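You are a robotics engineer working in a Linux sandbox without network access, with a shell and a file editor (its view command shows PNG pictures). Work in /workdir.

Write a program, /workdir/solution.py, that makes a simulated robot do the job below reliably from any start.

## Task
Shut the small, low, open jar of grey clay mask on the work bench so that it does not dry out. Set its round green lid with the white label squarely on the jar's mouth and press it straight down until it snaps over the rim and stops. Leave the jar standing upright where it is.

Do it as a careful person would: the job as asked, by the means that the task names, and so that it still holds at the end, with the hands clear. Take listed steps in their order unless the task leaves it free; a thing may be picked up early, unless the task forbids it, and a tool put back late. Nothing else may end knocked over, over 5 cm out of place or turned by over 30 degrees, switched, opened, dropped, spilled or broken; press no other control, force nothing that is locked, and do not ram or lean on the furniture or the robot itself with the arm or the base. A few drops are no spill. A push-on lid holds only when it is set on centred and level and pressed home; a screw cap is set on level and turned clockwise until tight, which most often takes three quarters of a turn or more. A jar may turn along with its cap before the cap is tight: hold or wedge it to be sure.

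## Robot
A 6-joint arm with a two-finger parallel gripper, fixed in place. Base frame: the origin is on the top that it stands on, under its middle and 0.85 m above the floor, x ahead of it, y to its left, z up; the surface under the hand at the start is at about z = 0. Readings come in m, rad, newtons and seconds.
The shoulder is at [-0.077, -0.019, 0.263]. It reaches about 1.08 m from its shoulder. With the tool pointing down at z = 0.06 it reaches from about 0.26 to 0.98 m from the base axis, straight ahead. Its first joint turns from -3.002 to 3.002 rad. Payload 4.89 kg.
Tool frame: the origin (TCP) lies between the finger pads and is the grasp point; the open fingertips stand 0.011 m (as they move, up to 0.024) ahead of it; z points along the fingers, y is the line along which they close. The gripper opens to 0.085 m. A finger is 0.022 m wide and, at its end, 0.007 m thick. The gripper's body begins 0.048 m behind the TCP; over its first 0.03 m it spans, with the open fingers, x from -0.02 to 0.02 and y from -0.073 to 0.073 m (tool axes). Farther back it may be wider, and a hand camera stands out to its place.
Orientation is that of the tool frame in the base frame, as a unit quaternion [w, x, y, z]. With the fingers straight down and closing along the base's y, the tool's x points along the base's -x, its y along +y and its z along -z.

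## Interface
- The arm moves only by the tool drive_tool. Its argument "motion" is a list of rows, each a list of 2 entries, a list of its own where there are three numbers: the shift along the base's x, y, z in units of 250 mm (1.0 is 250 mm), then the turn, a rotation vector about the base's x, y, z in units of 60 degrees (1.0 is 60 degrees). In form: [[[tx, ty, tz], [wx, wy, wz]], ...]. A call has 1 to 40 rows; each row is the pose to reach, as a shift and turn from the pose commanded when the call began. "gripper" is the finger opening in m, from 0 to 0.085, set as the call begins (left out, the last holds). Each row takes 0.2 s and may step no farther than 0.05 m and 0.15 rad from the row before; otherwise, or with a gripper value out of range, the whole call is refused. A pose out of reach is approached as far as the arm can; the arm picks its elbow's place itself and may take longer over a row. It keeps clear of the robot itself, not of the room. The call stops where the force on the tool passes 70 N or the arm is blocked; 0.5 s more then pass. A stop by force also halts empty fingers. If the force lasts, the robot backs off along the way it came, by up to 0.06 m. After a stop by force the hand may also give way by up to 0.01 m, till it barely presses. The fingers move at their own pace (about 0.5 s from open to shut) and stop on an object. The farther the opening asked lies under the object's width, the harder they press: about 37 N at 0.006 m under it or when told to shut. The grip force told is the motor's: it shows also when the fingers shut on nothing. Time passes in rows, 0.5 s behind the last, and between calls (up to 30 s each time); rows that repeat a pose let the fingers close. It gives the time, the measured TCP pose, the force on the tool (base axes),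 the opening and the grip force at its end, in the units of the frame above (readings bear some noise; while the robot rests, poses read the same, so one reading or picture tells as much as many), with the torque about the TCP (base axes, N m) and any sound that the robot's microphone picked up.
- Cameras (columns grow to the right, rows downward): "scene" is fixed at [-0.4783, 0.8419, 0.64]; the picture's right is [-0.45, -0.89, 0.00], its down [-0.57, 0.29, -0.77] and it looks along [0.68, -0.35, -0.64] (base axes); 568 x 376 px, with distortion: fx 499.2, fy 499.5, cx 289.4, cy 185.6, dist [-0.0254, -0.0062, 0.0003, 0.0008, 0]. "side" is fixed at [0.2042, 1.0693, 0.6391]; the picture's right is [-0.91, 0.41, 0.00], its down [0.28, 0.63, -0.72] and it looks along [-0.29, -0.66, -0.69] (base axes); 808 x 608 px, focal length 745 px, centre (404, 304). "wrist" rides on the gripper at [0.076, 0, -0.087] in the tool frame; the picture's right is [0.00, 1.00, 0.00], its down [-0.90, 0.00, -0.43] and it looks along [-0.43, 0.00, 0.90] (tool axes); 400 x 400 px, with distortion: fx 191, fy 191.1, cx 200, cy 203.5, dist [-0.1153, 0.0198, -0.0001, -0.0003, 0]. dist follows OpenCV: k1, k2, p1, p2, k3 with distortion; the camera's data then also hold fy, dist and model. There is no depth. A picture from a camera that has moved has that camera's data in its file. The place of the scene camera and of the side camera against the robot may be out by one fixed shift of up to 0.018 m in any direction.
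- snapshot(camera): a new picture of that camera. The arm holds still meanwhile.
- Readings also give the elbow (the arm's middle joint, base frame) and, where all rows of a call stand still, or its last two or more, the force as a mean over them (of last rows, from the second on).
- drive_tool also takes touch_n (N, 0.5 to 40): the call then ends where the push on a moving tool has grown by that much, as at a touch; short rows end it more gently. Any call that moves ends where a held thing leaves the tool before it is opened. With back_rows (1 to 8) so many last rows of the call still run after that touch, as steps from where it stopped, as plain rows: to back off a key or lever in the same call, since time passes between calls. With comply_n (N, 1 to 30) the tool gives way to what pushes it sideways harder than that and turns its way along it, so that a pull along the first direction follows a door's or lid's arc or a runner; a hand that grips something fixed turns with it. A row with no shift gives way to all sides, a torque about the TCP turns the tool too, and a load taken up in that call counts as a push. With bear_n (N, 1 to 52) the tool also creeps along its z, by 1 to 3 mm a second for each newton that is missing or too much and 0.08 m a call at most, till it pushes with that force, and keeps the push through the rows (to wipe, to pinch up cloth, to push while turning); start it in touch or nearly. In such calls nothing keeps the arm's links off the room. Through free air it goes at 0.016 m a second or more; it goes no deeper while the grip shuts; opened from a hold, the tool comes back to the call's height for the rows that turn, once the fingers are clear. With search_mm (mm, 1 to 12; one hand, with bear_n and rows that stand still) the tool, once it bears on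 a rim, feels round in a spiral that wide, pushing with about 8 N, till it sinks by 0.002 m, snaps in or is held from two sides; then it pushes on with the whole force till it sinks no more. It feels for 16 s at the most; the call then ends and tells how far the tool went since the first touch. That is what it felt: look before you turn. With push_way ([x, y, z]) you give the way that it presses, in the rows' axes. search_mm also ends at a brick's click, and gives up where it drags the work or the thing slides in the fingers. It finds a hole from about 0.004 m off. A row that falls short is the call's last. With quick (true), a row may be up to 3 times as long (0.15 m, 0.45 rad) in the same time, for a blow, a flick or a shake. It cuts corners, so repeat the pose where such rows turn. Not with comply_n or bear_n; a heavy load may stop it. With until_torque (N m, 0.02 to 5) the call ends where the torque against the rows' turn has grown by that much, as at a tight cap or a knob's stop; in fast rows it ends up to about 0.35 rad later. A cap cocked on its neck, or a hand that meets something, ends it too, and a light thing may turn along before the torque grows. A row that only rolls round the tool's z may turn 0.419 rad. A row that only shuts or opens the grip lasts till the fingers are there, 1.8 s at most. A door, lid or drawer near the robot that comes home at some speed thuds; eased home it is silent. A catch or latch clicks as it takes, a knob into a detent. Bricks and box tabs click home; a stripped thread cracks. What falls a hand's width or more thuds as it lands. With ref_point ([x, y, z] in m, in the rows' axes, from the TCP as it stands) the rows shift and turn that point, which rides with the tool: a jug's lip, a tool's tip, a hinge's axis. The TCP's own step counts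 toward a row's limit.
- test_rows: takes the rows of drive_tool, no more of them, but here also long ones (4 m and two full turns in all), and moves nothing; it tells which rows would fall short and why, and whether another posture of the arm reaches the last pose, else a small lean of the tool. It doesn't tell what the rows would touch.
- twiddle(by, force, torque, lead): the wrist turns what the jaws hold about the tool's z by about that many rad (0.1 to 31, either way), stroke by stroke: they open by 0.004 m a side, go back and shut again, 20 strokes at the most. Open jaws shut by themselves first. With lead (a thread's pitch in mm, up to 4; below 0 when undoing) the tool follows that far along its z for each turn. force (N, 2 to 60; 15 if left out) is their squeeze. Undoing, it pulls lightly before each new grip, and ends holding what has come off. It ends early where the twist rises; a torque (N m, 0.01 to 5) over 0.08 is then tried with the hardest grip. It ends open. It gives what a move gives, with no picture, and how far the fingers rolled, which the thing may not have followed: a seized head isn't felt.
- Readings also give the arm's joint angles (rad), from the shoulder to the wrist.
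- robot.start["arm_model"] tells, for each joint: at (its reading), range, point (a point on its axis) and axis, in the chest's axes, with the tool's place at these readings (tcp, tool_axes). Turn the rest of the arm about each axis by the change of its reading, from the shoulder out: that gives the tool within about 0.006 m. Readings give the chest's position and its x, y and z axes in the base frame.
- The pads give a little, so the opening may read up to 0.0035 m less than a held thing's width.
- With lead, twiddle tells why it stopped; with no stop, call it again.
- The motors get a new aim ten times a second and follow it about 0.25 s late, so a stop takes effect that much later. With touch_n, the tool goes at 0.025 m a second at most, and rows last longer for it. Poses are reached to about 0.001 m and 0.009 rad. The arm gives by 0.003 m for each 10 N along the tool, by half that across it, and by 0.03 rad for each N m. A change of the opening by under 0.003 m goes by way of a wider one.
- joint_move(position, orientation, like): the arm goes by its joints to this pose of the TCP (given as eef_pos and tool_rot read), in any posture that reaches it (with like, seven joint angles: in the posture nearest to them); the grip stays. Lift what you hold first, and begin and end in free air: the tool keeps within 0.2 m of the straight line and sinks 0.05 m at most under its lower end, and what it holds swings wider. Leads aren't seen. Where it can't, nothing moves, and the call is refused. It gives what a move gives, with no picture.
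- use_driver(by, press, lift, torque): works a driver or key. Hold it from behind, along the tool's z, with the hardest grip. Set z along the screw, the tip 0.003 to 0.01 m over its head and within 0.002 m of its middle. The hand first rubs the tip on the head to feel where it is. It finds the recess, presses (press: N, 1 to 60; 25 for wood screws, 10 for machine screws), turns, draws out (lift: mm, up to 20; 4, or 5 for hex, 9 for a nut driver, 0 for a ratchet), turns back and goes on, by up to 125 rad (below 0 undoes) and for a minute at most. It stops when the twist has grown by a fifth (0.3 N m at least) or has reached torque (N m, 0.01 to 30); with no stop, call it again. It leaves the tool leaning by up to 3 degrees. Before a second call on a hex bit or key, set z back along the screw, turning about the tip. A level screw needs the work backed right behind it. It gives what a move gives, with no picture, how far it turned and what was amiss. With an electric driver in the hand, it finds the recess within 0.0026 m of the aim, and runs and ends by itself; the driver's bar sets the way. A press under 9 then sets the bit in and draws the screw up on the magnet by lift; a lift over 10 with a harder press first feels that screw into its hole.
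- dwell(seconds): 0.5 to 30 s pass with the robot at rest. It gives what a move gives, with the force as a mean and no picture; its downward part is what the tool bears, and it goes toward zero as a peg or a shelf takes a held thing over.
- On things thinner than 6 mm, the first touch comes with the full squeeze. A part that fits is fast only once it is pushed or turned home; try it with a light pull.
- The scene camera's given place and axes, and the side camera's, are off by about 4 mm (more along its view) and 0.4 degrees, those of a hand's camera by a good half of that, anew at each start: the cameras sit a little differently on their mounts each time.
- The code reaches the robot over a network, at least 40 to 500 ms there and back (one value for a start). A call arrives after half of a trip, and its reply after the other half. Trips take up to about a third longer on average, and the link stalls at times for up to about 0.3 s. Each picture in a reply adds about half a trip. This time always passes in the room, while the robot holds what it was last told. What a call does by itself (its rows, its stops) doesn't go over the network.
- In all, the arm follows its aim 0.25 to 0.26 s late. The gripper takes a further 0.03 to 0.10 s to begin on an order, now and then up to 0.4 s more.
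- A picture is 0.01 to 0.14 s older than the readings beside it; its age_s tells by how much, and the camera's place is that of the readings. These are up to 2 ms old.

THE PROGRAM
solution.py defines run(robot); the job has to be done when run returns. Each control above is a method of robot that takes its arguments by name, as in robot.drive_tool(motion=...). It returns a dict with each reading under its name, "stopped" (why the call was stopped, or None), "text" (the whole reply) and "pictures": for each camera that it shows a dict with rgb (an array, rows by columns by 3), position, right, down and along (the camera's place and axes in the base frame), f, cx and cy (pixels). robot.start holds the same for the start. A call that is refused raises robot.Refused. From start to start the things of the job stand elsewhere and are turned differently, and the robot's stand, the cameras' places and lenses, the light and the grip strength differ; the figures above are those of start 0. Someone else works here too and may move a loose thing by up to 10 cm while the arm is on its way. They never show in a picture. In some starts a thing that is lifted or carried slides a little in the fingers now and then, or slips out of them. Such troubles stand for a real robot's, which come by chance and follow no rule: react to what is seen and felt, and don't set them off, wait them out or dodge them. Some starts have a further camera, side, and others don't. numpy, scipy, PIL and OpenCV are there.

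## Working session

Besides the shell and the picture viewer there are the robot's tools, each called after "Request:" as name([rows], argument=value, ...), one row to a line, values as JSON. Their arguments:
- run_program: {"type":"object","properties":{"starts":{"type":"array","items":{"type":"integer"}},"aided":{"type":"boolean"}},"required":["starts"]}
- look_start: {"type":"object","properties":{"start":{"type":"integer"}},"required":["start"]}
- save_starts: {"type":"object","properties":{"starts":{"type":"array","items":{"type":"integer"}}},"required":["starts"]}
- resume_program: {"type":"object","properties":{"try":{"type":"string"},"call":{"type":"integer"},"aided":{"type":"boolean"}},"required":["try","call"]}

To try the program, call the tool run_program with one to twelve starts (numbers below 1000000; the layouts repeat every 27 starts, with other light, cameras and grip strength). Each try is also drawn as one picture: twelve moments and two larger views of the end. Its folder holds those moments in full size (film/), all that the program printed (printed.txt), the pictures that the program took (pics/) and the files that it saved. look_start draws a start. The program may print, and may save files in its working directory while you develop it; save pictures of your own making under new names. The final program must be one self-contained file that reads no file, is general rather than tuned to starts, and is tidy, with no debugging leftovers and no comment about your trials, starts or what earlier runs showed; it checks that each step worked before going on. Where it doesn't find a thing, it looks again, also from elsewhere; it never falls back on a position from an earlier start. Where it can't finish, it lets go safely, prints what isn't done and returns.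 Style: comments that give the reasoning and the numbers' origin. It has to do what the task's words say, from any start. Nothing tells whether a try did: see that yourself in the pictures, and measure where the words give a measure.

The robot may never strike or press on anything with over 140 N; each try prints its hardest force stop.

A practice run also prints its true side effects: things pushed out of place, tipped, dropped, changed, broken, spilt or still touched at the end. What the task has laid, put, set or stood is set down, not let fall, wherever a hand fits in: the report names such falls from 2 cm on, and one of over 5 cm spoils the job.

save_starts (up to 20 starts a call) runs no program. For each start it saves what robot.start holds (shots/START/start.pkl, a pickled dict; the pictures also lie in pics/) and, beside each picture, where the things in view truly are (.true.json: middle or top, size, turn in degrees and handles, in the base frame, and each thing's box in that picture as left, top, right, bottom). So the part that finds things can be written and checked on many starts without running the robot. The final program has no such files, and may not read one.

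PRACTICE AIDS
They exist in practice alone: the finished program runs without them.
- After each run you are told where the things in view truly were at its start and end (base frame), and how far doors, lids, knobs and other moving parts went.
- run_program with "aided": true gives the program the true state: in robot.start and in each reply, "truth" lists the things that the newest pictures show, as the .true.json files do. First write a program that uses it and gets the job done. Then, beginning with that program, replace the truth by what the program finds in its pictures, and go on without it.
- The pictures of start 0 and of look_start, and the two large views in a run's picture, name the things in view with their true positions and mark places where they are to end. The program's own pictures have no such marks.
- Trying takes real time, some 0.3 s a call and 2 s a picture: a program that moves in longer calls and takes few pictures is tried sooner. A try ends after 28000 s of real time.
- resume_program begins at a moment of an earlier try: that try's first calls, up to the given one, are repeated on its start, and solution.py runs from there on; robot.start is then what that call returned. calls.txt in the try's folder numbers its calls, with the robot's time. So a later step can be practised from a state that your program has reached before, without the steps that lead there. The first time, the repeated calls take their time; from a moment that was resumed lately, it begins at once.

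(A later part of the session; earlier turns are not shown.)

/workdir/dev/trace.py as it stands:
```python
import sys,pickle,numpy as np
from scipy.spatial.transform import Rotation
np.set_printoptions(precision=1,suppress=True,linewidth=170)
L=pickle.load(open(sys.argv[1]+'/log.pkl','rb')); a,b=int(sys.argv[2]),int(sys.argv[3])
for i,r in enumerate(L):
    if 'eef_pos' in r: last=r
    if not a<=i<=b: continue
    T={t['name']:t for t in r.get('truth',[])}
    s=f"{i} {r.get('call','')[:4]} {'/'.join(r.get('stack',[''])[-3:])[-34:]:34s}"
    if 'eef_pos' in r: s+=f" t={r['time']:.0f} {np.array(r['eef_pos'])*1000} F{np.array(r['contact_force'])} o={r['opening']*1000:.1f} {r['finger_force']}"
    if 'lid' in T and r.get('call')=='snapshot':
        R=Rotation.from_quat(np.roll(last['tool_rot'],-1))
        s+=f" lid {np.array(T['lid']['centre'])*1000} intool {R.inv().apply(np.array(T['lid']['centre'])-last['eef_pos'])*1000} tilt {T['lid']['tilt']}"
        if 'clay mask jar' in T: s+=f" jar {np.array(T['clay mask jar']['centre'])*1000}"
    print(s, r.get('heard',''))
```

Request:
run_program(starts=[4,5,8], aided=true)

```text
start 4: the program ran to its end; ended at 890 s after 408 calls; force stops 0; side effects: cream jar was pushed out of place; picture: runs/011_start4/film.png
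truly, at the start (base frame, m): clay mask jar middle [-0.009, 0.555, 0.025], turned -155.0 degrees; lid middle [0.02, 0.87, 0.005], turned -90.0 degrees
truly, at the end (base frame, m): clay mask jar middle [-0.042, 0.476, 0.025], turned -154.0 degrees; lid middle [0.021, 0.869, 0.005], turned -94.0 degrees; spray bottle middle [0.24, 0.85, 0.119], turned -90.0 degrees; trigger middle [0.24, 0.817, 0.238], turned to -0.0 degrees (shut 0.0, open 19.0); spray head middle [0.24, 0.85, 0.149], turned -90.0 degrees; scouring sponge middle [0.21, 1.05, 0.015]; spray nozzle middle [0.24, 0.802, 0.27], turned to 90.0 degrees (shut 0.0, open 90.0); open refill pouch middle [0.25, 0.62, 0.126], turned 82.0 degrees
truly, parts that move: spray nozzle turns from 0 (shut) to 90 (open) degrees: 90 at the start, 90 to 90 on the way, 90 at the end; trigger turns from 0 (shut) to 19 (open) degrees: -0 at the start, -0 to -0 on the way, -0 at the end; middle bench drawer slides from 0 (shut) to 340 (open) mm: 0 at the start, 0 to 0 on the way, 0 at the end; left bench drawer slides from 0 (shut) to 340 (open) mm: 0 at the start, 0 to 0 on the way, 0 at the end; right bench drawer slides from 0 (shut) to 340 (open) mm: 0 at the start, 0 to 0 on the way, 0 at the end
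0.01  0.71  0.06 -0.01  0.    3.24] 0.034
  leg [0.02 0.87 0.08 0.   0.   3.26] 0.048
  tilt 0.0 [0.02  0.869 0.016 0.    0.    3.259]
  leg [0.02 0.87 0.12 0.   0.   3.26] 0.056
  bench 0.0002 lid z -0.0000 0.0709
  held [-1.  -0.1 16.3] [-0.4  0.1]
  leg [0.01 0.5  0.09 0.   0.   3.29] 0.021
  held [-0.6  0.1 16.4] [-0.8  0.2]
The jar stands elsewhere now. [-0.04051618  0.49049005]
  leg [0.02 0.5  0.09 0.   0.   3.26] 0.019
  held [-0.8  0.2 16.5] [-0.4 -0.2]
  rim r 31.8 n 118
  offset kind 1 [-0.0004  0.0035]
  held [-0.8  0.1 16.1] [-0.6 -0.2]
  touch True [ 0.8 -0.1 49.4]
  push [-0.1  0.5 48.9] False
  search [-2.2 -4.1 49. ] False .6
joint angles: [1.501, 0.449, 0.0, 2.164, 2.609, 1.574, 1.374]
elbow: [0.0655, 0.1837, 0.6466]
joints allow a turn about the tool's z of: [1.571, -4.363]
the tool went since the first touch: [-0.0022, -0.0047, 0.0001]
chest position: [-0.0, -0.0002, 0.2631]
chest axes: [[1.0, 0.0, 0.0], [0.0, 1.0, 0.0001], [0.0, -0.0001, 1.0]]
  leg [-0.03  0.49  0.11  0.   -0.    3.28] 0.025
  leg [ 0.02  0.5   0.11 -0.01  0.    3.27] 0.035
  leg [0.03 0.5  0.09 0.   0.   3.25] 0.026
  held [-0.8 -0.2 16.4] [-0.3 -0.2]
  rim r 31.7 n 119
  offset kind 1 [-0.0004  0.0035]
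  held [-0.7  0.3 16.7] [-0.4 -0.2]
  touch True [ 0.5  0.3 48.8]
  push [ 0.6  0.6 48.3] False
  search [-2.1 -4.2 48.3] False 9.7
joint angles: [1.504, 0.442, 0.0, 2.175, 2.613, 1.571, 1.393]
elbow: [0.0633, 0.1858, 0.6465]
joints allow a turn about the tool's z of: [1.571, -4.363]
the tool went since the first touch: [-0.0025, -0.005, 0.0002]
chest position: [-0.0, -0.0002, 0.2631]
chest axes: [[1.0, 0.0, 0.0], [0.0, 1.0, 0.0001], [0.0, -0.0001, 1.0]]
  leg [-0.    0.49  0.12 -0.    0.01  3.24] 0.024
  leg [0.02 0.5  0.09 0.   0.   3.26] 0.024
  held [-0.6  0.4 16.5] [-0.5  0.1]
  rim r 31.7 n 115
  offset kind 1 [-0.0004  0.0035]
  held [-0.8  0.2 16.4] [-0.8  0.2]
  touch True [ 0.4 -0.5 49. ]
  push [ 0.6 -0.3 48.6] False
  search [ 0.4 -5.4 48.6] False 29.6
joint angles: [1.51, 0.436, 0.0, 2.189, 2.616, 1.58, 1.382]
elbow: [0.0639, 0.1791, 0.6473]
joints allow a turn about the tool's z of: [1.571, -4.363]
the tool went since the first touch: [-0.0004, -0.0053, 0.0002]
chest position: [-0.0, -0.0002, 0.2631]
chest axes: [[1.0, 0.0, 0.0], [0.0, 1.0, 0.0001], [0.0, -0.0001, 1.0]]
Trouble: the lid does not go over the rim.
  leg [-0.04  0.5   0.12 -0.02  0.01  3.23] 0.025
  leg [-0.01  0.7   0.06  0.    0.01  3.22] 0.034
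  leg [0.02 0.87 0.08 0.   0.   3.26] 0.045

start 5: the program ran to its end; ended at 169 s after 123 calls; force stops 1, the hardest at 70 N; side effects: none; picture: runs/011_start5/film.png
truly, at the start (base frame, m): clay mask jar middle [0.048, 0.501, 0.025], turned -177.0 degrees; spray nozzle middle [0.24, 0.752, 0.27], turned to 90.0 degrees (shut 0.0, open 90.0); open refill pouch middle [0.25, 0.57, 0.126], turned 82.0 degrees; trigger middle [0.24, 0.766, 0.238], turned to -0.0 degrees (shut 0.0, open 19.0); spray head middle [0.24, 0.799, 0.149], turned -90.0 degrees; spray bottle middle [0.24, 0.8, 0.119], turned -90.0 degrees; lid middle [0.02, 0.82, 0.005], turned -90.0 degrees; measuring jug middle [0.29, 0.38, 0.073], turned -120.0 degrees; vial cap middle [0.369, 0.7, 0.054], turned -90.0 degrees; oil vial middle [0.369, 0.7, 0.029], turned -90.0 degrees; middle bench drawer middle [0.072, 0.63, -0.138], slid to 0.0 (shut 0.0, open 0.34); plastic tumbler middle [0.47, 0.52, 0.046], turned -90.0 degrees
truly, at the end (base frame, m): clay mask jar middle [0.044, 0.503, 0.025], turned 180.0 degrees; lid middle [0.044, 0.503, 0.048], turned -90.0 degrees; open refill pouch middle [0.25, 0.57, 0.126], turned 82.0 degrees; spray nozzle middle [0.24, 0.752, 0.27], turned to 90.0 degrees (shut 0.0, open 90.0); measuring jug middle [0.29, 0.38, 0.073], turned -120.0 degrees; trigger middle [0.24, 0.766, 0.238], turned to -0.0 degrees (shut 0.0, open 19.0); spray head middle [0.24, 0.799, 0.149], turned -90.0 degrees; spray bottle middle [0.24, 0.8, 0.119], turned -90.0 degrees; middle bench drawer middle [0.072, 0.63, -0.138], slid to 0.0 (shut 0.0, open 0.34); vial cap middle [0.369, 0.7, 0.054], turned -90.0 degrees; oil vial middle [0.369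, 0.7, 0.029], turned -90.0 degrees
truly, parts that move: spray nozzle turns from 0 (shut) to 90 (open) degrees: 90 at the start, 90 to 90 on the way, 90 at the end; trigger turns from 0 (shut) to 19 (open) degrees: -0 at the start, -0 to -0 on the way, -0 at the end; middle bench drawer slides from 0 (shut) to 340 (open) mm: 0 at the start, 0 to 0 on the way, 0 at the end; shower gel bottle flip lid turns from 0 (shut) to 150 (open) degrees: -0 at the start, -0 to -0 on the way, -0 at the end; junior shampoo bottle flip lid turns from 0 (shut) to 150 (open) degrees: -0 at the start, -0 to -0 on the way, -0 at the end; left bench drawer slides from 0 (shut) to 340 (open) mm: 0 at the start, 0 to 0 on the way, 0 at the end; right bench drawer slides from 0 (shut) to 340 (open) mm: 0 at the start, 0 to 0 on the way, 0 at the end
  mount [-1.8  0.  -4.2]
  tilt 0.0 [0.017 0.817 0.016 0.    0.    2.815]
  leg [0.02 0.82 0.12 0.   0.   2.81] 0.074
  bench 0.0001 lid z -0.0011 0.0717
  held [-1.7 -0.6 16.1] [-0.3  0.3]
  leg [0.11 0.49 0.11 0.01 0.   2.78] 0.034
  leg [0.11 0.48 0.09 0.   0.   2.79] 0.024
  held [-1.7 -0.4 16.5] [-0.6  0.4]
  rim r 31.6 n 117
  offset kind 0 [-0.0033  0.0012]
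  held [-2.  -0.2 16.3] [-0.4  0.4]
  touch True [ 0.3 -0.1 48.6]
  push [ 0.4  0.5 46. ] False
  top 0.0562 [-2.6, -3.1, 28.7] False
  top 0.0555 [0.1, -7.3, 43.1] False
  lid [ 0.4  1.3 47.7] [-4.2  3.2]
Trouble: the lid is not home.
  tilt 0.0 [0.044 0.503 0.064 0.    0.    2.794]
  leg [0.04 0.5  0.16 0.   0.   2.79] 0.028
  bench 0.0001 lid z 0.0465 0.0716
  held [-0.4 -0.8 18.2] [-4.4  4.5]
  leg [ 0.09  0.49  0.12 -0.    0.01  2.77] 0.027
  leg [0.1  0.48 0.09 0.   0.   2.8 ] 0.024
  held [-0.6 -0.6 18.4] [-4.3  4.8]
  rim r 31.7 n 117
  offset kind 0 [-0.0033  0.0012]
  held [ 0.  -0.3 18.5] [0.7 2.5]
  touch True [ 1.4  0.1 50. ]
  push [ 1.1  1.4 46.1] False
Trouble: the lid is not home.
  tilt 0.0 [0.042 0.504 0.064 0.    0.    2.797]
  leg [0.04 0.5  0.16 0.   0.   2.8 ] 0.028
  top 0.0553 [-0.5, -5.0, 27.9] False
   # 119 snap stopped in row 2: the force on the tool passed its limit at 70 N (the readings are from after the stop); the commanded pose is now the measured one
  top 0.0526 [-0.3, 1.3, 3.9] True
  lid [ 1.2  0.1 44. ] [0.4 0.2]
The jar is shut.

start 8: the program ran to its end; ended at 668 s after 316 calls; force stops 0; side effects: cream jar was pushed out of place; picture: runs/011_start8/film.png
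truly, at the start (base frame, m): clay mask jar middle [0.128, 0.467, 0.025], turned 40.0 degrees; spray nozzle middle [0.24, 0.752, 0.27], turned to 90.0 degrees (shut 0.0, open 90.0); trigger middle [0.24, 0.766, 0.238], turned to -0.0 degrees (shut 0.0, open 19.0); spray head middle [0.24, 0.799, 0.149], turned -90.0 degrees; lid middle [0.02, 0.82, 0.005], turned -90.0 degrees; open refill pouch middle [0.25, 0.57, 0.126], turned 82.0 degrees; spray bottle middle [0.24, 0.8, 0.119], turned -90.0 degrees
truly, at the end (base frame, m): clay mask jar middle [0.153, 0.414, 0.025], turned 42.0 degrees; lid middle [0.044, 0.759, 0.005], turned -169.0 degrees; spray bottle middle [0.24, 0.8, 0.119], turned -90.0 degrees; trigger middle [0.24, 0.766, 0.238], turned to -0.0 degrees (shut 0.0, open 19.0); spray head middle [0.24, 0.799, 0.149], turned -90.0 degrees; spray nozzle middle [0.24, 0.752, 0.27], turned to 90.0 degrees (shut 0.0, open 90.0); middle bench drawer middle [0.072, 0.63, -0.138], slid to 0.0 (shut 0.0, open 0.34); open refill pouch middle [0.25, 0.57, 0.126], turned 82.0 degrees; scouring sponge middle [0.21, 1.0, 0.015]; funnel middle [0.4, 0.92, 0.063], turned -90.0 degrees; measuring jug middle [0.29, 0.38, 0.073], turned -120.0 degrees
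truly, parts that move: spray nozzle turns from 0 (shut) to 90 (open) degrees: 90 at the start, 90 to 90 on the way, 90 at the end; trigger turns from 0 (shut) to 19 (open) degrees: -0 at the start, -0 to -0 on the way, -0 at the end; shower gel bottle flip lid turns from 0 (shut) to 150 (open) degrees: -0 at the start, -0 to -0 on the way, -0 at the end; junior shampoo bottle flip lid turns from 0 (shut) to 150 (open) degrees: -0 at the start, -0 to -0 on the way, -0 at the end; middle bench drawer slides from 0 (shut) to 340 (open) mm: 0 at the start, 0 to 0 on the way, 0 at the end; left bench drawer slides from 0 (shut) to 340 (open) mm: 0 at the start, 0 to 0 on the way, 0 at the end
uch: [0.0043, -0.0031, 0.0003]
chest position: [0.0001, -0.0, 0.2628]
chest axes: [[1.0, 0.0, 0.0], [0.0, 1.0, 0.0001], [0.0, -0.0001, 1.0]]
Trouble: the lid does not go over the rim.
  leg [0.13 0.46 0.12 0.13 0.01 4.86] 0.027
  leg [ 0.04  0.76  0.08  0.04 -0.16  3.39] 0.035
  tilt 0.0 [0.044 0.758 0.016 0.    0.    5.184]
  leg [0.04 0.76 0.12 0.   0.   5.18] 0.086
  bench 0.0000 lid z -0.0005 0.0721
  held [-0.1 -0.6 16.5] [ 0.2 -0.7]
  leg [0.12 0.49 0.09 0.   0.   5.12] 0.023
  held [-0.1 -0.6 16.6] [-0.2 -0.5]
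  rim r 31.7 n 117
  offset kind 2 [0.0013 0.0032]
  held [-0.1 -0.1 16.3] [ 0.  -0.5]
  touch True [-0.6 -0.3 49.3]
  push [-0.4  0.3 48.7] False
  search [ 4.2 -1.8 49. ] False 37.6
joint angles: [1.052, 0.358, 0.0, 2.339, 2.697, 1.566, -0.918]
elbow: [0.1298, 0.1332, 0.6601]
joints allow a turn about the tool's z of: [3.84, -2.094]
the tool went since the first touch: [0.0046, -0.0024, 0.0003]
chest position: [0.0001, -0.0, 0.2628]
chest axes: [[1.0, 0.0, 0.0], [0.0, 1.0, 0.0001], [0.0, -0.0001, 1.0]]
  leg [ 0.13  0.46  0.12 -0.    0.01  5.12] 0.025
  leg [0.12 0.49 0.09 0.   0.   5.12] 0.024
  held [-0.  -0.5 16.5] [-0.2  0.1]
  rim r 31.7 n 119
  offset kind 2 [0.0013 0.0032]
  held [-0.  -0.7 16.3] [-0.1  0. ]
  touch True [ 0.2 -0.7 49.4]
  push [ 0.6  0.7 48.6] False
  search [ 5.2 -1.6 49.2] False 36.3
joint angles: [1.037, 0.353, 0.0, 2.351, 2.707, 1.564, -0.935]
elbow: [0.1326, 0.1291, 0.6647]
joints allow a turn about the tool's z of: [3.84, -2.094]
the tool went since the first touch: [0.0045, -0.0026, 0.0003]
chest position: [0.0001, -0.0, 0.2628]
chest axes: [[1.0, 0.0, 0.0], [0.0, 1.0, 0.0001], [0.0, -0.0001, 1.0]]
  leg [ 0.13  0.46  0.12 -0.01 -0.    5.14] 0.024
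  leg [0.12 0.49 0.09 0.   0.   5.11] 0.023
  held [ 0.1 -0.4 16.3] [ 0.  -0.4]
  rim r 31.7 n 118
  offset kind 2 [0.0013 0.0032]
  held [ 0.  -0.5 16. ] [-0.2  0. ]
  touch True [-0.4 -0.1 49.5]
  push [ 0.2  1.1 48.9] False
  search [ 4.8 -0.9 49.1] False  36.8
joint angles: [1.03, 0.351, 0.0, 2.353, 2.702, 1.566, -0.934]
elbow: [0.1294, 0.1281, 0.6625]
joints allow a turn about the tool's z of: [3.84, -2.094]
the tool went since the first touch: [0.0048, -0.0023, 0.0003]
chest position: [0.0001, -0.0, 0.2628]
chest axes: [[1.0, 0.0, 0.0], [0.0, 1.0, 0.0001], [0.0, -0.0001, 1.0]]
Trouble: the lid does not go over the rim.
  leg [ 0.13  0.45  0.12  0.01 -0.02  5.11] 0.024
  leg [ 0.07  0.6   0.07 -0.   -0.05  5.02] 0.034
  leg [0.04 0.76 0.08 0.   0.   5.03] 0.034
```

```bash
cd /workdir; python3 - <<'E'
import pickle,numpy as np
np.set_printoptions(precision=1,suppress=True,linewidth=170)
for run in('011_start4','011_start5','011_start8'):
    L=pickle.load(open(f'runs/{run}/log.pkl','rb')); n=0
    for i,r in enumerate(L):
        if 'truth' in r and r.get('call')=='snapshot':
            T={t['name']:t for t in r['truth']}
        if r.get('call')=='drive_tool' and r['stack'][-3]=='set_on' and r['stack'][-2]=='push_down' and 'search_mm' not in r['args'] and n<4:
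            n+=1; F=np.array(r['contact_force']); t=np.array(r['wrist_torque'])
            print(run,i,'F',F,'contact at',np.array([-t[1],t[0]])/F[2]*1000,'true offset',(np.array(r['eef_pos'][:2])-T['clay mask jar']['centre'][:2])*1000)
L=pickle.load(open('runs/011_start4/log.pkl','rb')); last=None
for i,r in enumerate(L[:70]):
    j=[t['centre'] for t in r.get('truth',[]) if t['name']=='clay mask jar']
    if j and j!=last: print(i,r.get('stack',[''])[-2:],j); last=j
E
python3 dev/trace.py runs/011_start5 112 122 | cut -c1-170; sed -n '/^def run/,$p' src/e_job.py | head -30
```

```text
011_start4 55 F [ 0.5 -3.  17.6] contact at [ -1.1 -22.2] true offset [-0.7  4.4]
011_start4 69 F [-1.6 -1.9 18. ] contact at [ -0.6 -21.7] true offset [-0.2  3.9]
011_start4 82 F [-0.4 -2.5 15.2] contact at [ -0.  -29.6] true offset [-0.6  2.8]
011_start4 119 F [-2.3 -1.4 18.1] contact at [ -2.2 -17.7] true offset [1.3 4.2]
011_start5 57 F [-0.5 -2.  17.1] contact at [ 2.9 -2.9] true offset [-5.9  2.5]
011_start5 98 F [-0.9 -1.9 17.9] contact at [ 5.6 10.6] true offset [-1.8  2.2]
011_start8 53 F [-0.8  0.1 18.6] contact at [-11.3 -12.9] true offset [1.9 3. ]
011_start8 64 F [ 0.  -2.1 18.1] contact at [-16.  -13.3] true offset [2.1 4.2]
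011_start8 79 F [-0.3 -4.  19.4] contact at [-21.6 -12.9] true offset [1.5 2.6]
011_start8 113 F [ 0.6 -2.4 19.8] contact at [-11.1 -14.1] true offset [1.7 3.5]
0 [''] [[-0.009, 0.555, 0.025]]
56 ['push_down', 'drive'] [[-0.012, 0.55, 0.025]]
112 driv go_to_lid/move/drive               t=155 [ 40.3 504.2  83.6] F[ 0.2 -0.1  0.5] o=85.0 0.0 
113 snap attempt/go_to_lid/view             lid [ 43. 504.  52.] intool [-2.7  0.8 31.6] tilt 6 jar [ 46. 502.  25.] 
114 snap attempt/press_home/view            lid [ 43. 504.  52.] intool [-2.7  0.8 31.6] tilt 6 jar [ 46. 502.  25.] 
115 driv press_home/grip/drive              t=157 [ 40.7 503.7  83.8] F[-0.1  0.3 -0.3] o=0.2 26.7 
116 driv press_home/nudge/drive             t=158 [ 43.7 504.1  83.2] F[ 0.4 -0.3 -0.2] o=0.2 26.8 
117 driv feel_down/nudge/drive              t=159 [ 44.  504.3  81.3] F[-0.1 -0.2  0.1] o=0.2 23.3 
118 driv press_home/push_down/drive         t=161 [ 44.3 505.3  79.5] F[-0.5 -5.  27.9] o=0.2 22.8 
119 driv press_home/push_down/drive         t=162 [ 44.2 505.3  76.8] F[-0.3  1.3  3.9] o=0.2 23.5 snap
120 driv press_home/move/drive              t=164 [ 44.6 505.2  95.3] F[-0.1 -0.8  0.9] o=0.2 26.8 
121 driv press_home/grip/drive              t=165 [ 44.7 505.1  95.3] F[-0.5  1.1  0.3] o=84.7 0.0 
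122 snap attempt/press_home/view            lid [ 44. 503.  48.] intool [ 0.6 -2.  47.3] tilt 0 jar [ 44. 503.  25.] 
def run(robot):
    job = Job(robot)
    job.first_look()
    job.survey()
    for attempt in range(6):
        try:
            if attempt:
                job.look_again()
            job.attempt()
            print("The jar is shut.")
            return
        except Trouble as trouble:
            print(f"Trouble: {trouble}.")
            job.let_go()
```

```bash
cd /workdir && ls . src dev && cat src/a_head.py src/b_vision.py
```

```text
.:
dev
pics
runs
shots
solution.py
src
start0

dev:
base.py
body.py
c.png
cloud1.pkl
cloud10.pkl
cloud17.pkl
cloud4.pkl
cloud7.pkl
cloud9.pkl
collect.py
ed.py
footer.py
j.png
looks.py
mk.sh
mvs.py
offset.py
scene0.png
scene12.png
scene24.png
sheet.py
t2.py
t3.py
t_cal.py
t_find.py
t_label.py
t_map.py
t_plan.py
t_rim.py
trace.py
truthrim.py
vis.py
w.png

src:
a_head.py
b_vision.py
c_map.py
d_grip.py
e_job.py
"""Shut the jar of clay mask with its green push-on lid.

1. Find the lid, and fly the hand camera over the bench. Stereo between those
   pictures gives a map of all that the arm must not touch.
2. Choose the hand's turn and lean so that hand and wrist are clear of that map
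   both at the lid and at the jar, and plan the ways between.
3. Grip the lid by its edge. Measure the held lid and the jar's rim in one
   picture, so that the camera's mounting error drops out.
4. Lower the lid by touch, push it until it snaps, let go, press it home with
   the shut fingertips, draw back and check the result.

Lengths are in m, angles in rad, forces in N. A pose is the vector
(x, y, z, lean about x, lean about y, yaw) of the TCP in the base frame.
"""
import copy

import cv2
import numpy as np
from scipy import ndimage
from scipy.optimize import least_squares
from scipy.sparse import coo_matrix
from scipy.sparse.csgraph import dijkstra
from scipy.spatial import cKDTree
from scipy.spatial.transform import Rotation

UP = np.array([0.0, 0.0, 1.0])

# The two things, as measured. The bench top is z = 0.
LID_RADIUS = 0.036
LID_HEIGHT = 0.010
LABEL_RADIUS = 0.0225
LABEL_HEIGHT = 0.009        # over the lid's lower edge
JAR_RADIUS = 0.032
JAR_HEIGHT = 0.049
CLAY_HEIGHT = 0.042
CLAY_TINT = np.array([-0.038, -0.102])  # log(R/G), log(B/G), less the bench's
SHUT_HEIGHT = 0.0435        # the lid's lower edge when it is home; 0.0012 more before the snap
LABEL_TOP = SHUT_HEIGHT + LABEL_HEIGHT


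class Trouble(Exception):
    """A step has not worked; the text says what was seen or felt."""


# ---------------------------------------------------------------- pictures

class View:
    """A picture with its camera."""

    def __init__(self, picture, on_hand):
        self.rgb = picture["rgb"].astype(np.float32)
        self.on_hand = on_hand
        self.position = np.array(picture["position"], float)
        # The axes come rounded, so make them square again.
        u, _, vt = np.linalg.svd([picture[k] for k in ("right", "down", "along")])
        self.axes = u @ vt
        self.matrix = np.array([[picture["f"], 0, picture["cx"]],
                                [0, picture.get("fy", picture["f"]), picture["cy"]],
                                [0, 0, 1.0]])
        self.dist = np.array(picture.get("dist", np.zeros(5)), float)

    def moved(self, shift):
        """The same picture, with the camera shifted along its own axes."""
        view = copy.copy(self)
        view.position = self.position + shift @ self.axes
        return view

    def project(self, points):
        """Pixels of points; those behind or far beside the camera land outside."""
        local = (points - self.position) @ self.axes.T
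        x, y = np.moveaxis(local[..., :2] / np.maximum(local[..., 2:], 1e-3), -1, 0)
        r2 = x * x + y * y
        k1, k2, p1, p2, k3 = self.dist
        gain = 1 + r2 * (k1 + r2 * (k2 + r2 * k3))
        bent = np.stack([x * gain + 2 * p1 * x * y + p2 * (r2 + 2 * x * x),
                         y * gain + 2 * p2 * x * y + p1 * (r2 + 2 * y * y)], -1)
        pixels = bent * self.matrix.diagonal()[:2] + self.matrix[:2, 2]
        return np.where((r2 < 3.0)[..., None], pixels, -99.0)

    def colours(self, points, smooth=cv2.INTER_LINEAR):
        """Colours seen at a 2-d array of points; black outside the picture."""
        pixels = self.project(points).astype(np.float32)
        return np.maximum(cv2.remap(self.rgb, pixels, None, smooth), 0)

    def rays(self, pixels):
        flat = cv2.undistortPointsIter(
            pixels.reshape(-1, 1, 2).astype(float), self.matrix, self.dist, None, None,
            (cv2.TERM_CRITERIA_COUNT, 30, 0))[:, 0]
        return np.c_[flat, np.ones(len(flat))] @ self.axes


# The outline of an open finger's pad as the hand camera sees it, in tool axes,
# and the way out of the pad from each of the four edges.
PAD_OUTLINE = np.array([(0.011, 0.0491, -0.0025), (0.011, 0.0491, 0.0083), (0.011, 0.0426, 0.0083),
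                        (-0.011, 0.0426, 0.0083), (-0.011, 0.0426, -0.0225)])
PAD_OUTWARD = np.array([(0, 1, 0), (0.6, 0, 0.8), (0, -1, 0), (0, -1, 0)])


def mount_error(views, place, axes):
    """How far the hand camera sits from its given place, in its own axes.

    The dark fingers stand still in all views, so they are what stays dark among
    each pixel's brightest values. The tool's place and axes are those of the last view.
    """
    view = copy.copy(views[-1])
    view.rgb = np.log(np.sort([other.rgb for other in views], 0)[-3] + 20)
    edges = np.linspace(PAD_OUTLINE[:-1], PAD_OUTLINE[1:], 12)[2:-2]

    def brightness(shift, outward):
        pad = (edges + outward * PAD_OUTWARD).reshape(-1, 3)
        both = place + np.array([pad, pad * [1, -1, 1]]) @ axes.T
        return view.moved(shift).colours(both, cv2.INTER_CUBIC).mean()

    error = np.zeros(3)
    for width in (0.003, 0.0015, 0.0008, 0.0004):
        shifts = error + np.mgrid[-4:5, -4:5, -4:5].reshape(3, -1).T * width * 0.7
        error = max(shifts, key=lambda shift: brightness(shift, width) - brightness(shift, -width))
    return error


def greenness(colours):
    """0 for grey, teal or yellow; 1 for the lid, even where glare leaves its G
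    only a fifth over its R and B."""
    red, green, blue = np.moveaxis(np.log(colours + 5), -1, 0)
    return np.clip((green - np.maximum(red, blue) - 0.4 * abs(red - blue) - 0.07) / 0.1, 0, 1)


CELL = 0.004    # of the plan views; about two pixels at the cameras' range


def plan_view(view, height, centre, reach):
    """The picture laid on a level plane, and the place of each of its cells."""
    steps = np.arange(-reach, reach, CELL)
    x, y = np.meshgrid(centre[0] + steps, centre[1] + steps)
    places = np.stack([x, y, np.full_like(x, height)], -1)
    return view.colours(places), places[..., :2]


def ring_mean(image, inner, outer, sector=0, sectors=1):
    """For each cell of a plan view, the mean over a ring (or a sector) round it."""
    half = int(outer / CELL) + 1
    y, x = np.mgrid[-half:half + 1, -half:half + 1] * CELL
    part = np.floor((np.arctan2(y, x) / (2 * np.pi) % 1) * sectors)
    kernel = (np.hypot(x, y) >= inner) & (np.hypot(x, y) <= outer) & (part == sector)
    return cv2.filter2D(image, -1, (kernel / kernel.sum()).astype(np.float32))


def lid_scores(colours):
    """Near 1 where a green ring of the lid's size has no green in or round it."""
    green = greenness(colours)
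    stray = np.maximum(ring_mean(green, 0.042, 0.054), ring_mean(green, 0, 0.016))
    return ring_mean(green, 0.025, 0.035) - stray


def jar_scores(colours):
    """Near 1 where an even disc has the clay's tint against all sides round it.

    Differences of log colour ratios depend neither on shade nor on colour cast.
    """
    log = np.log(colours + 5)
    tint = log[..., [0, 2]] - log[..., [1]]

    def alike(difference):
        return np.exp(-0.5 * ((difference / np.float32([0.02, 0.035])) ** 2).sum(-1))

    middle = ring_mean(tint, 0, 0.016)
    outside = np.mean([alike(middle - ring_mean(tint, 0.037, 0.049, k, 8) - CLAY_TINT)
                       for k in range(8)], 0)
    inside = np.mean([alike(middle - ring_mean(tint, 0.012, 0.024, k, 8))
                      for k in range(8)], 0)
    return outside * inside ** 2


def find(scores_of, height, views, centre=(0.0, 0.0), reach=1.05):
    """The (x, y) at that height on which the views agree best, or None."""
    sightings = []
    for view in views:
        colours, places = plan_view(view, height, centre, reach)
        scores = scores_of(colours)
        scores[np.linalg.norm(places - centre, axis=-1) > reach] = 0
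        best = np.unravel_index(scores.argmax(), scores.shape)
        if scores[best] > 0.45:
            near = np.linalg.norm(places - places[best], axis=-1) < 0.02
            weights = np.maximum(scores[near] - 0.7 * scores[best], 0)
            # A fixed camera's place may be out by 0.02, the hand's by 0.003.
            sightings.append((*np.average(places[near], 0, weights), scores[best],
                              1.0 if view.on_hand else 0.03))
    if not sightings:
        return None
    sightings = np.array(sightings)
    places, scores, trust = sightings[:, :2], sightings[:, 2], sightings[:, 3]
    agree = np.linalg.norm(places[:, None] - places, axis=-1) < 0.035
    group = agree[(agree @ scores ** 2).argmax()]
    return np.average(places[group], 0, (scores * trust)[group])


def spokes(centre, normal, radii, count):
    """Points (count x radii x 3) on the spokes of a wheel."""
    first = np.cross(normal, [0.0, 1.0, 0.0])
    first /= np.linalg.norm(first)
    angles = np.linspace(0, 2 * np.pi, count, endpoint=False)[:, None]
    ways = np.cos(angles) * first + np.sin(angles) * np.cross(normal, first)
    return centre + ways[:, None] * radii[:, None]


def fit_label(view, centre, normal=UP):
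    """The label's middle and normal from its outline, or None if it isn't there.

    The guess must lie within the label. The distance follows from the label's
    known size and the tilt from its ellipse. Seen square on, the ellipse says
    little, so the guessed tilt weighs in like one outline point that is 0.0001
    off for each degree.
    """
    radii = np.arange(0.008, 0.038, 0.0001)
    expected = normal[:2] / normal[2]
    for _ in range(4):
        points = spokes(centre, normal, radii, 90)
        colours = view.colours(points, cv2.INTER_CUBIC)
        # The edge is the steep fall of R + B that has 4 mm of green behind it;
        # the print on the label is too thin for that.
        fall = -ndimage.gaussian_filter1d(colours[..., 0] + colours[..., 2], 4, order=1)
        behind = ndimage.minimum_filter1d(np.roll(greenness(colours), -35, 1), 40)
        steep = fall * (behind > 0.5)
        steep[:, -55:] = 0
        found = steep.max(1) > max(1.0, 0.3 * np.median(steep.max(1)))
        if found.sum() < 55:
            return None
        rays = view.rays(view.project(points[found, steep.argmax(1)[found]]))

        def misses(guess):
            way = np.append(guess[3:], 1.0)
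            along = (guess[:3] - view.position) @ way / (rays @ way)
            hits = view.position + rays * along[:, None]
            return np.r_[np.linalg.norm(hits - guess[:3], axis=1) - LABEL_RADIUS,
                         0.006 * (guess[3:] - expected)]

        fit = least_squares(misses, [*centre, *normal[:2] / normal[2]], loss="cauchy",
                            f_scale=0.0003, x_scale=[0.001] * 3 + [0.03] * 2)
        centre = fit.x[:3]
        normal = np.append(fit.x[3:], 1.0) / np.hypot(1.0, np.hypot(*fit.x[3:]))
    return (centre, normal) if (abs(fit.fun) < 0.0005).sum() >= 50 else None


def fit_rim(view, guess):
    """The (x, y) of the jar's rim, which shows as a thin bright ring, or None if
    there is none within 0.015 of the guess."""
    radii = JAR_RADIUS + np.arange(-0.004, 0.004, 0.0002)

    def ridges(centres, count):
        points = spokes(np.zeros(3), UP, radii, count) + np.c_[
            centres, np.full(len(centres), JAR_HEIGHT)][:, None, None]
        colours = view.colours(points.reshape(len(centres), -1, 3), cv2.INTER_CUBIC)
        bright = np.log(colours.mean(-1) + 10).reshape(points.shape[:-1])
        ridge = -ndimage.gaussian_filter1d(bright, 3, order=2, mode="nearest")
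        return points[..., 14:-14, :2], ridge[..., 14:-14]

    # Capping the ridge's strength makes a whole faint ring beat a short glint.
    centres = guess + np.mgrid[-0.015:0.0151:0.001, -0.015:0.0151:0.001].reshape(2, -1).T
    centre = centres[np.minimum(ridges(centres, 36)[1].max(-1), 0.004).sum(1).argmax()]
    for _ in range(2):
        points, ridge = (values[0] for values in ridges(centre[None], 120))
        found = ridge.max(1) > 0.002
        if found.sum() < 60:
            return None
        tops = points[found, ridge.argmax(1)[found]]
        fit = least_squares(lambda c: np.linalg.norm(tops - c[:2], axis=1) - c[2],
                            [*centre, JAR_RADIUS], loss="cauchy", f_scale=0.0002)
        centre = fit.x[:2]
    print("  rim r %.1f n %d" % (fit.x[2] * 1000, (abs(fit.fun) < 0.0004).sum()))
    return centre if (abs(fit.fun) < 0.0004).sum() >= 70 else None
```

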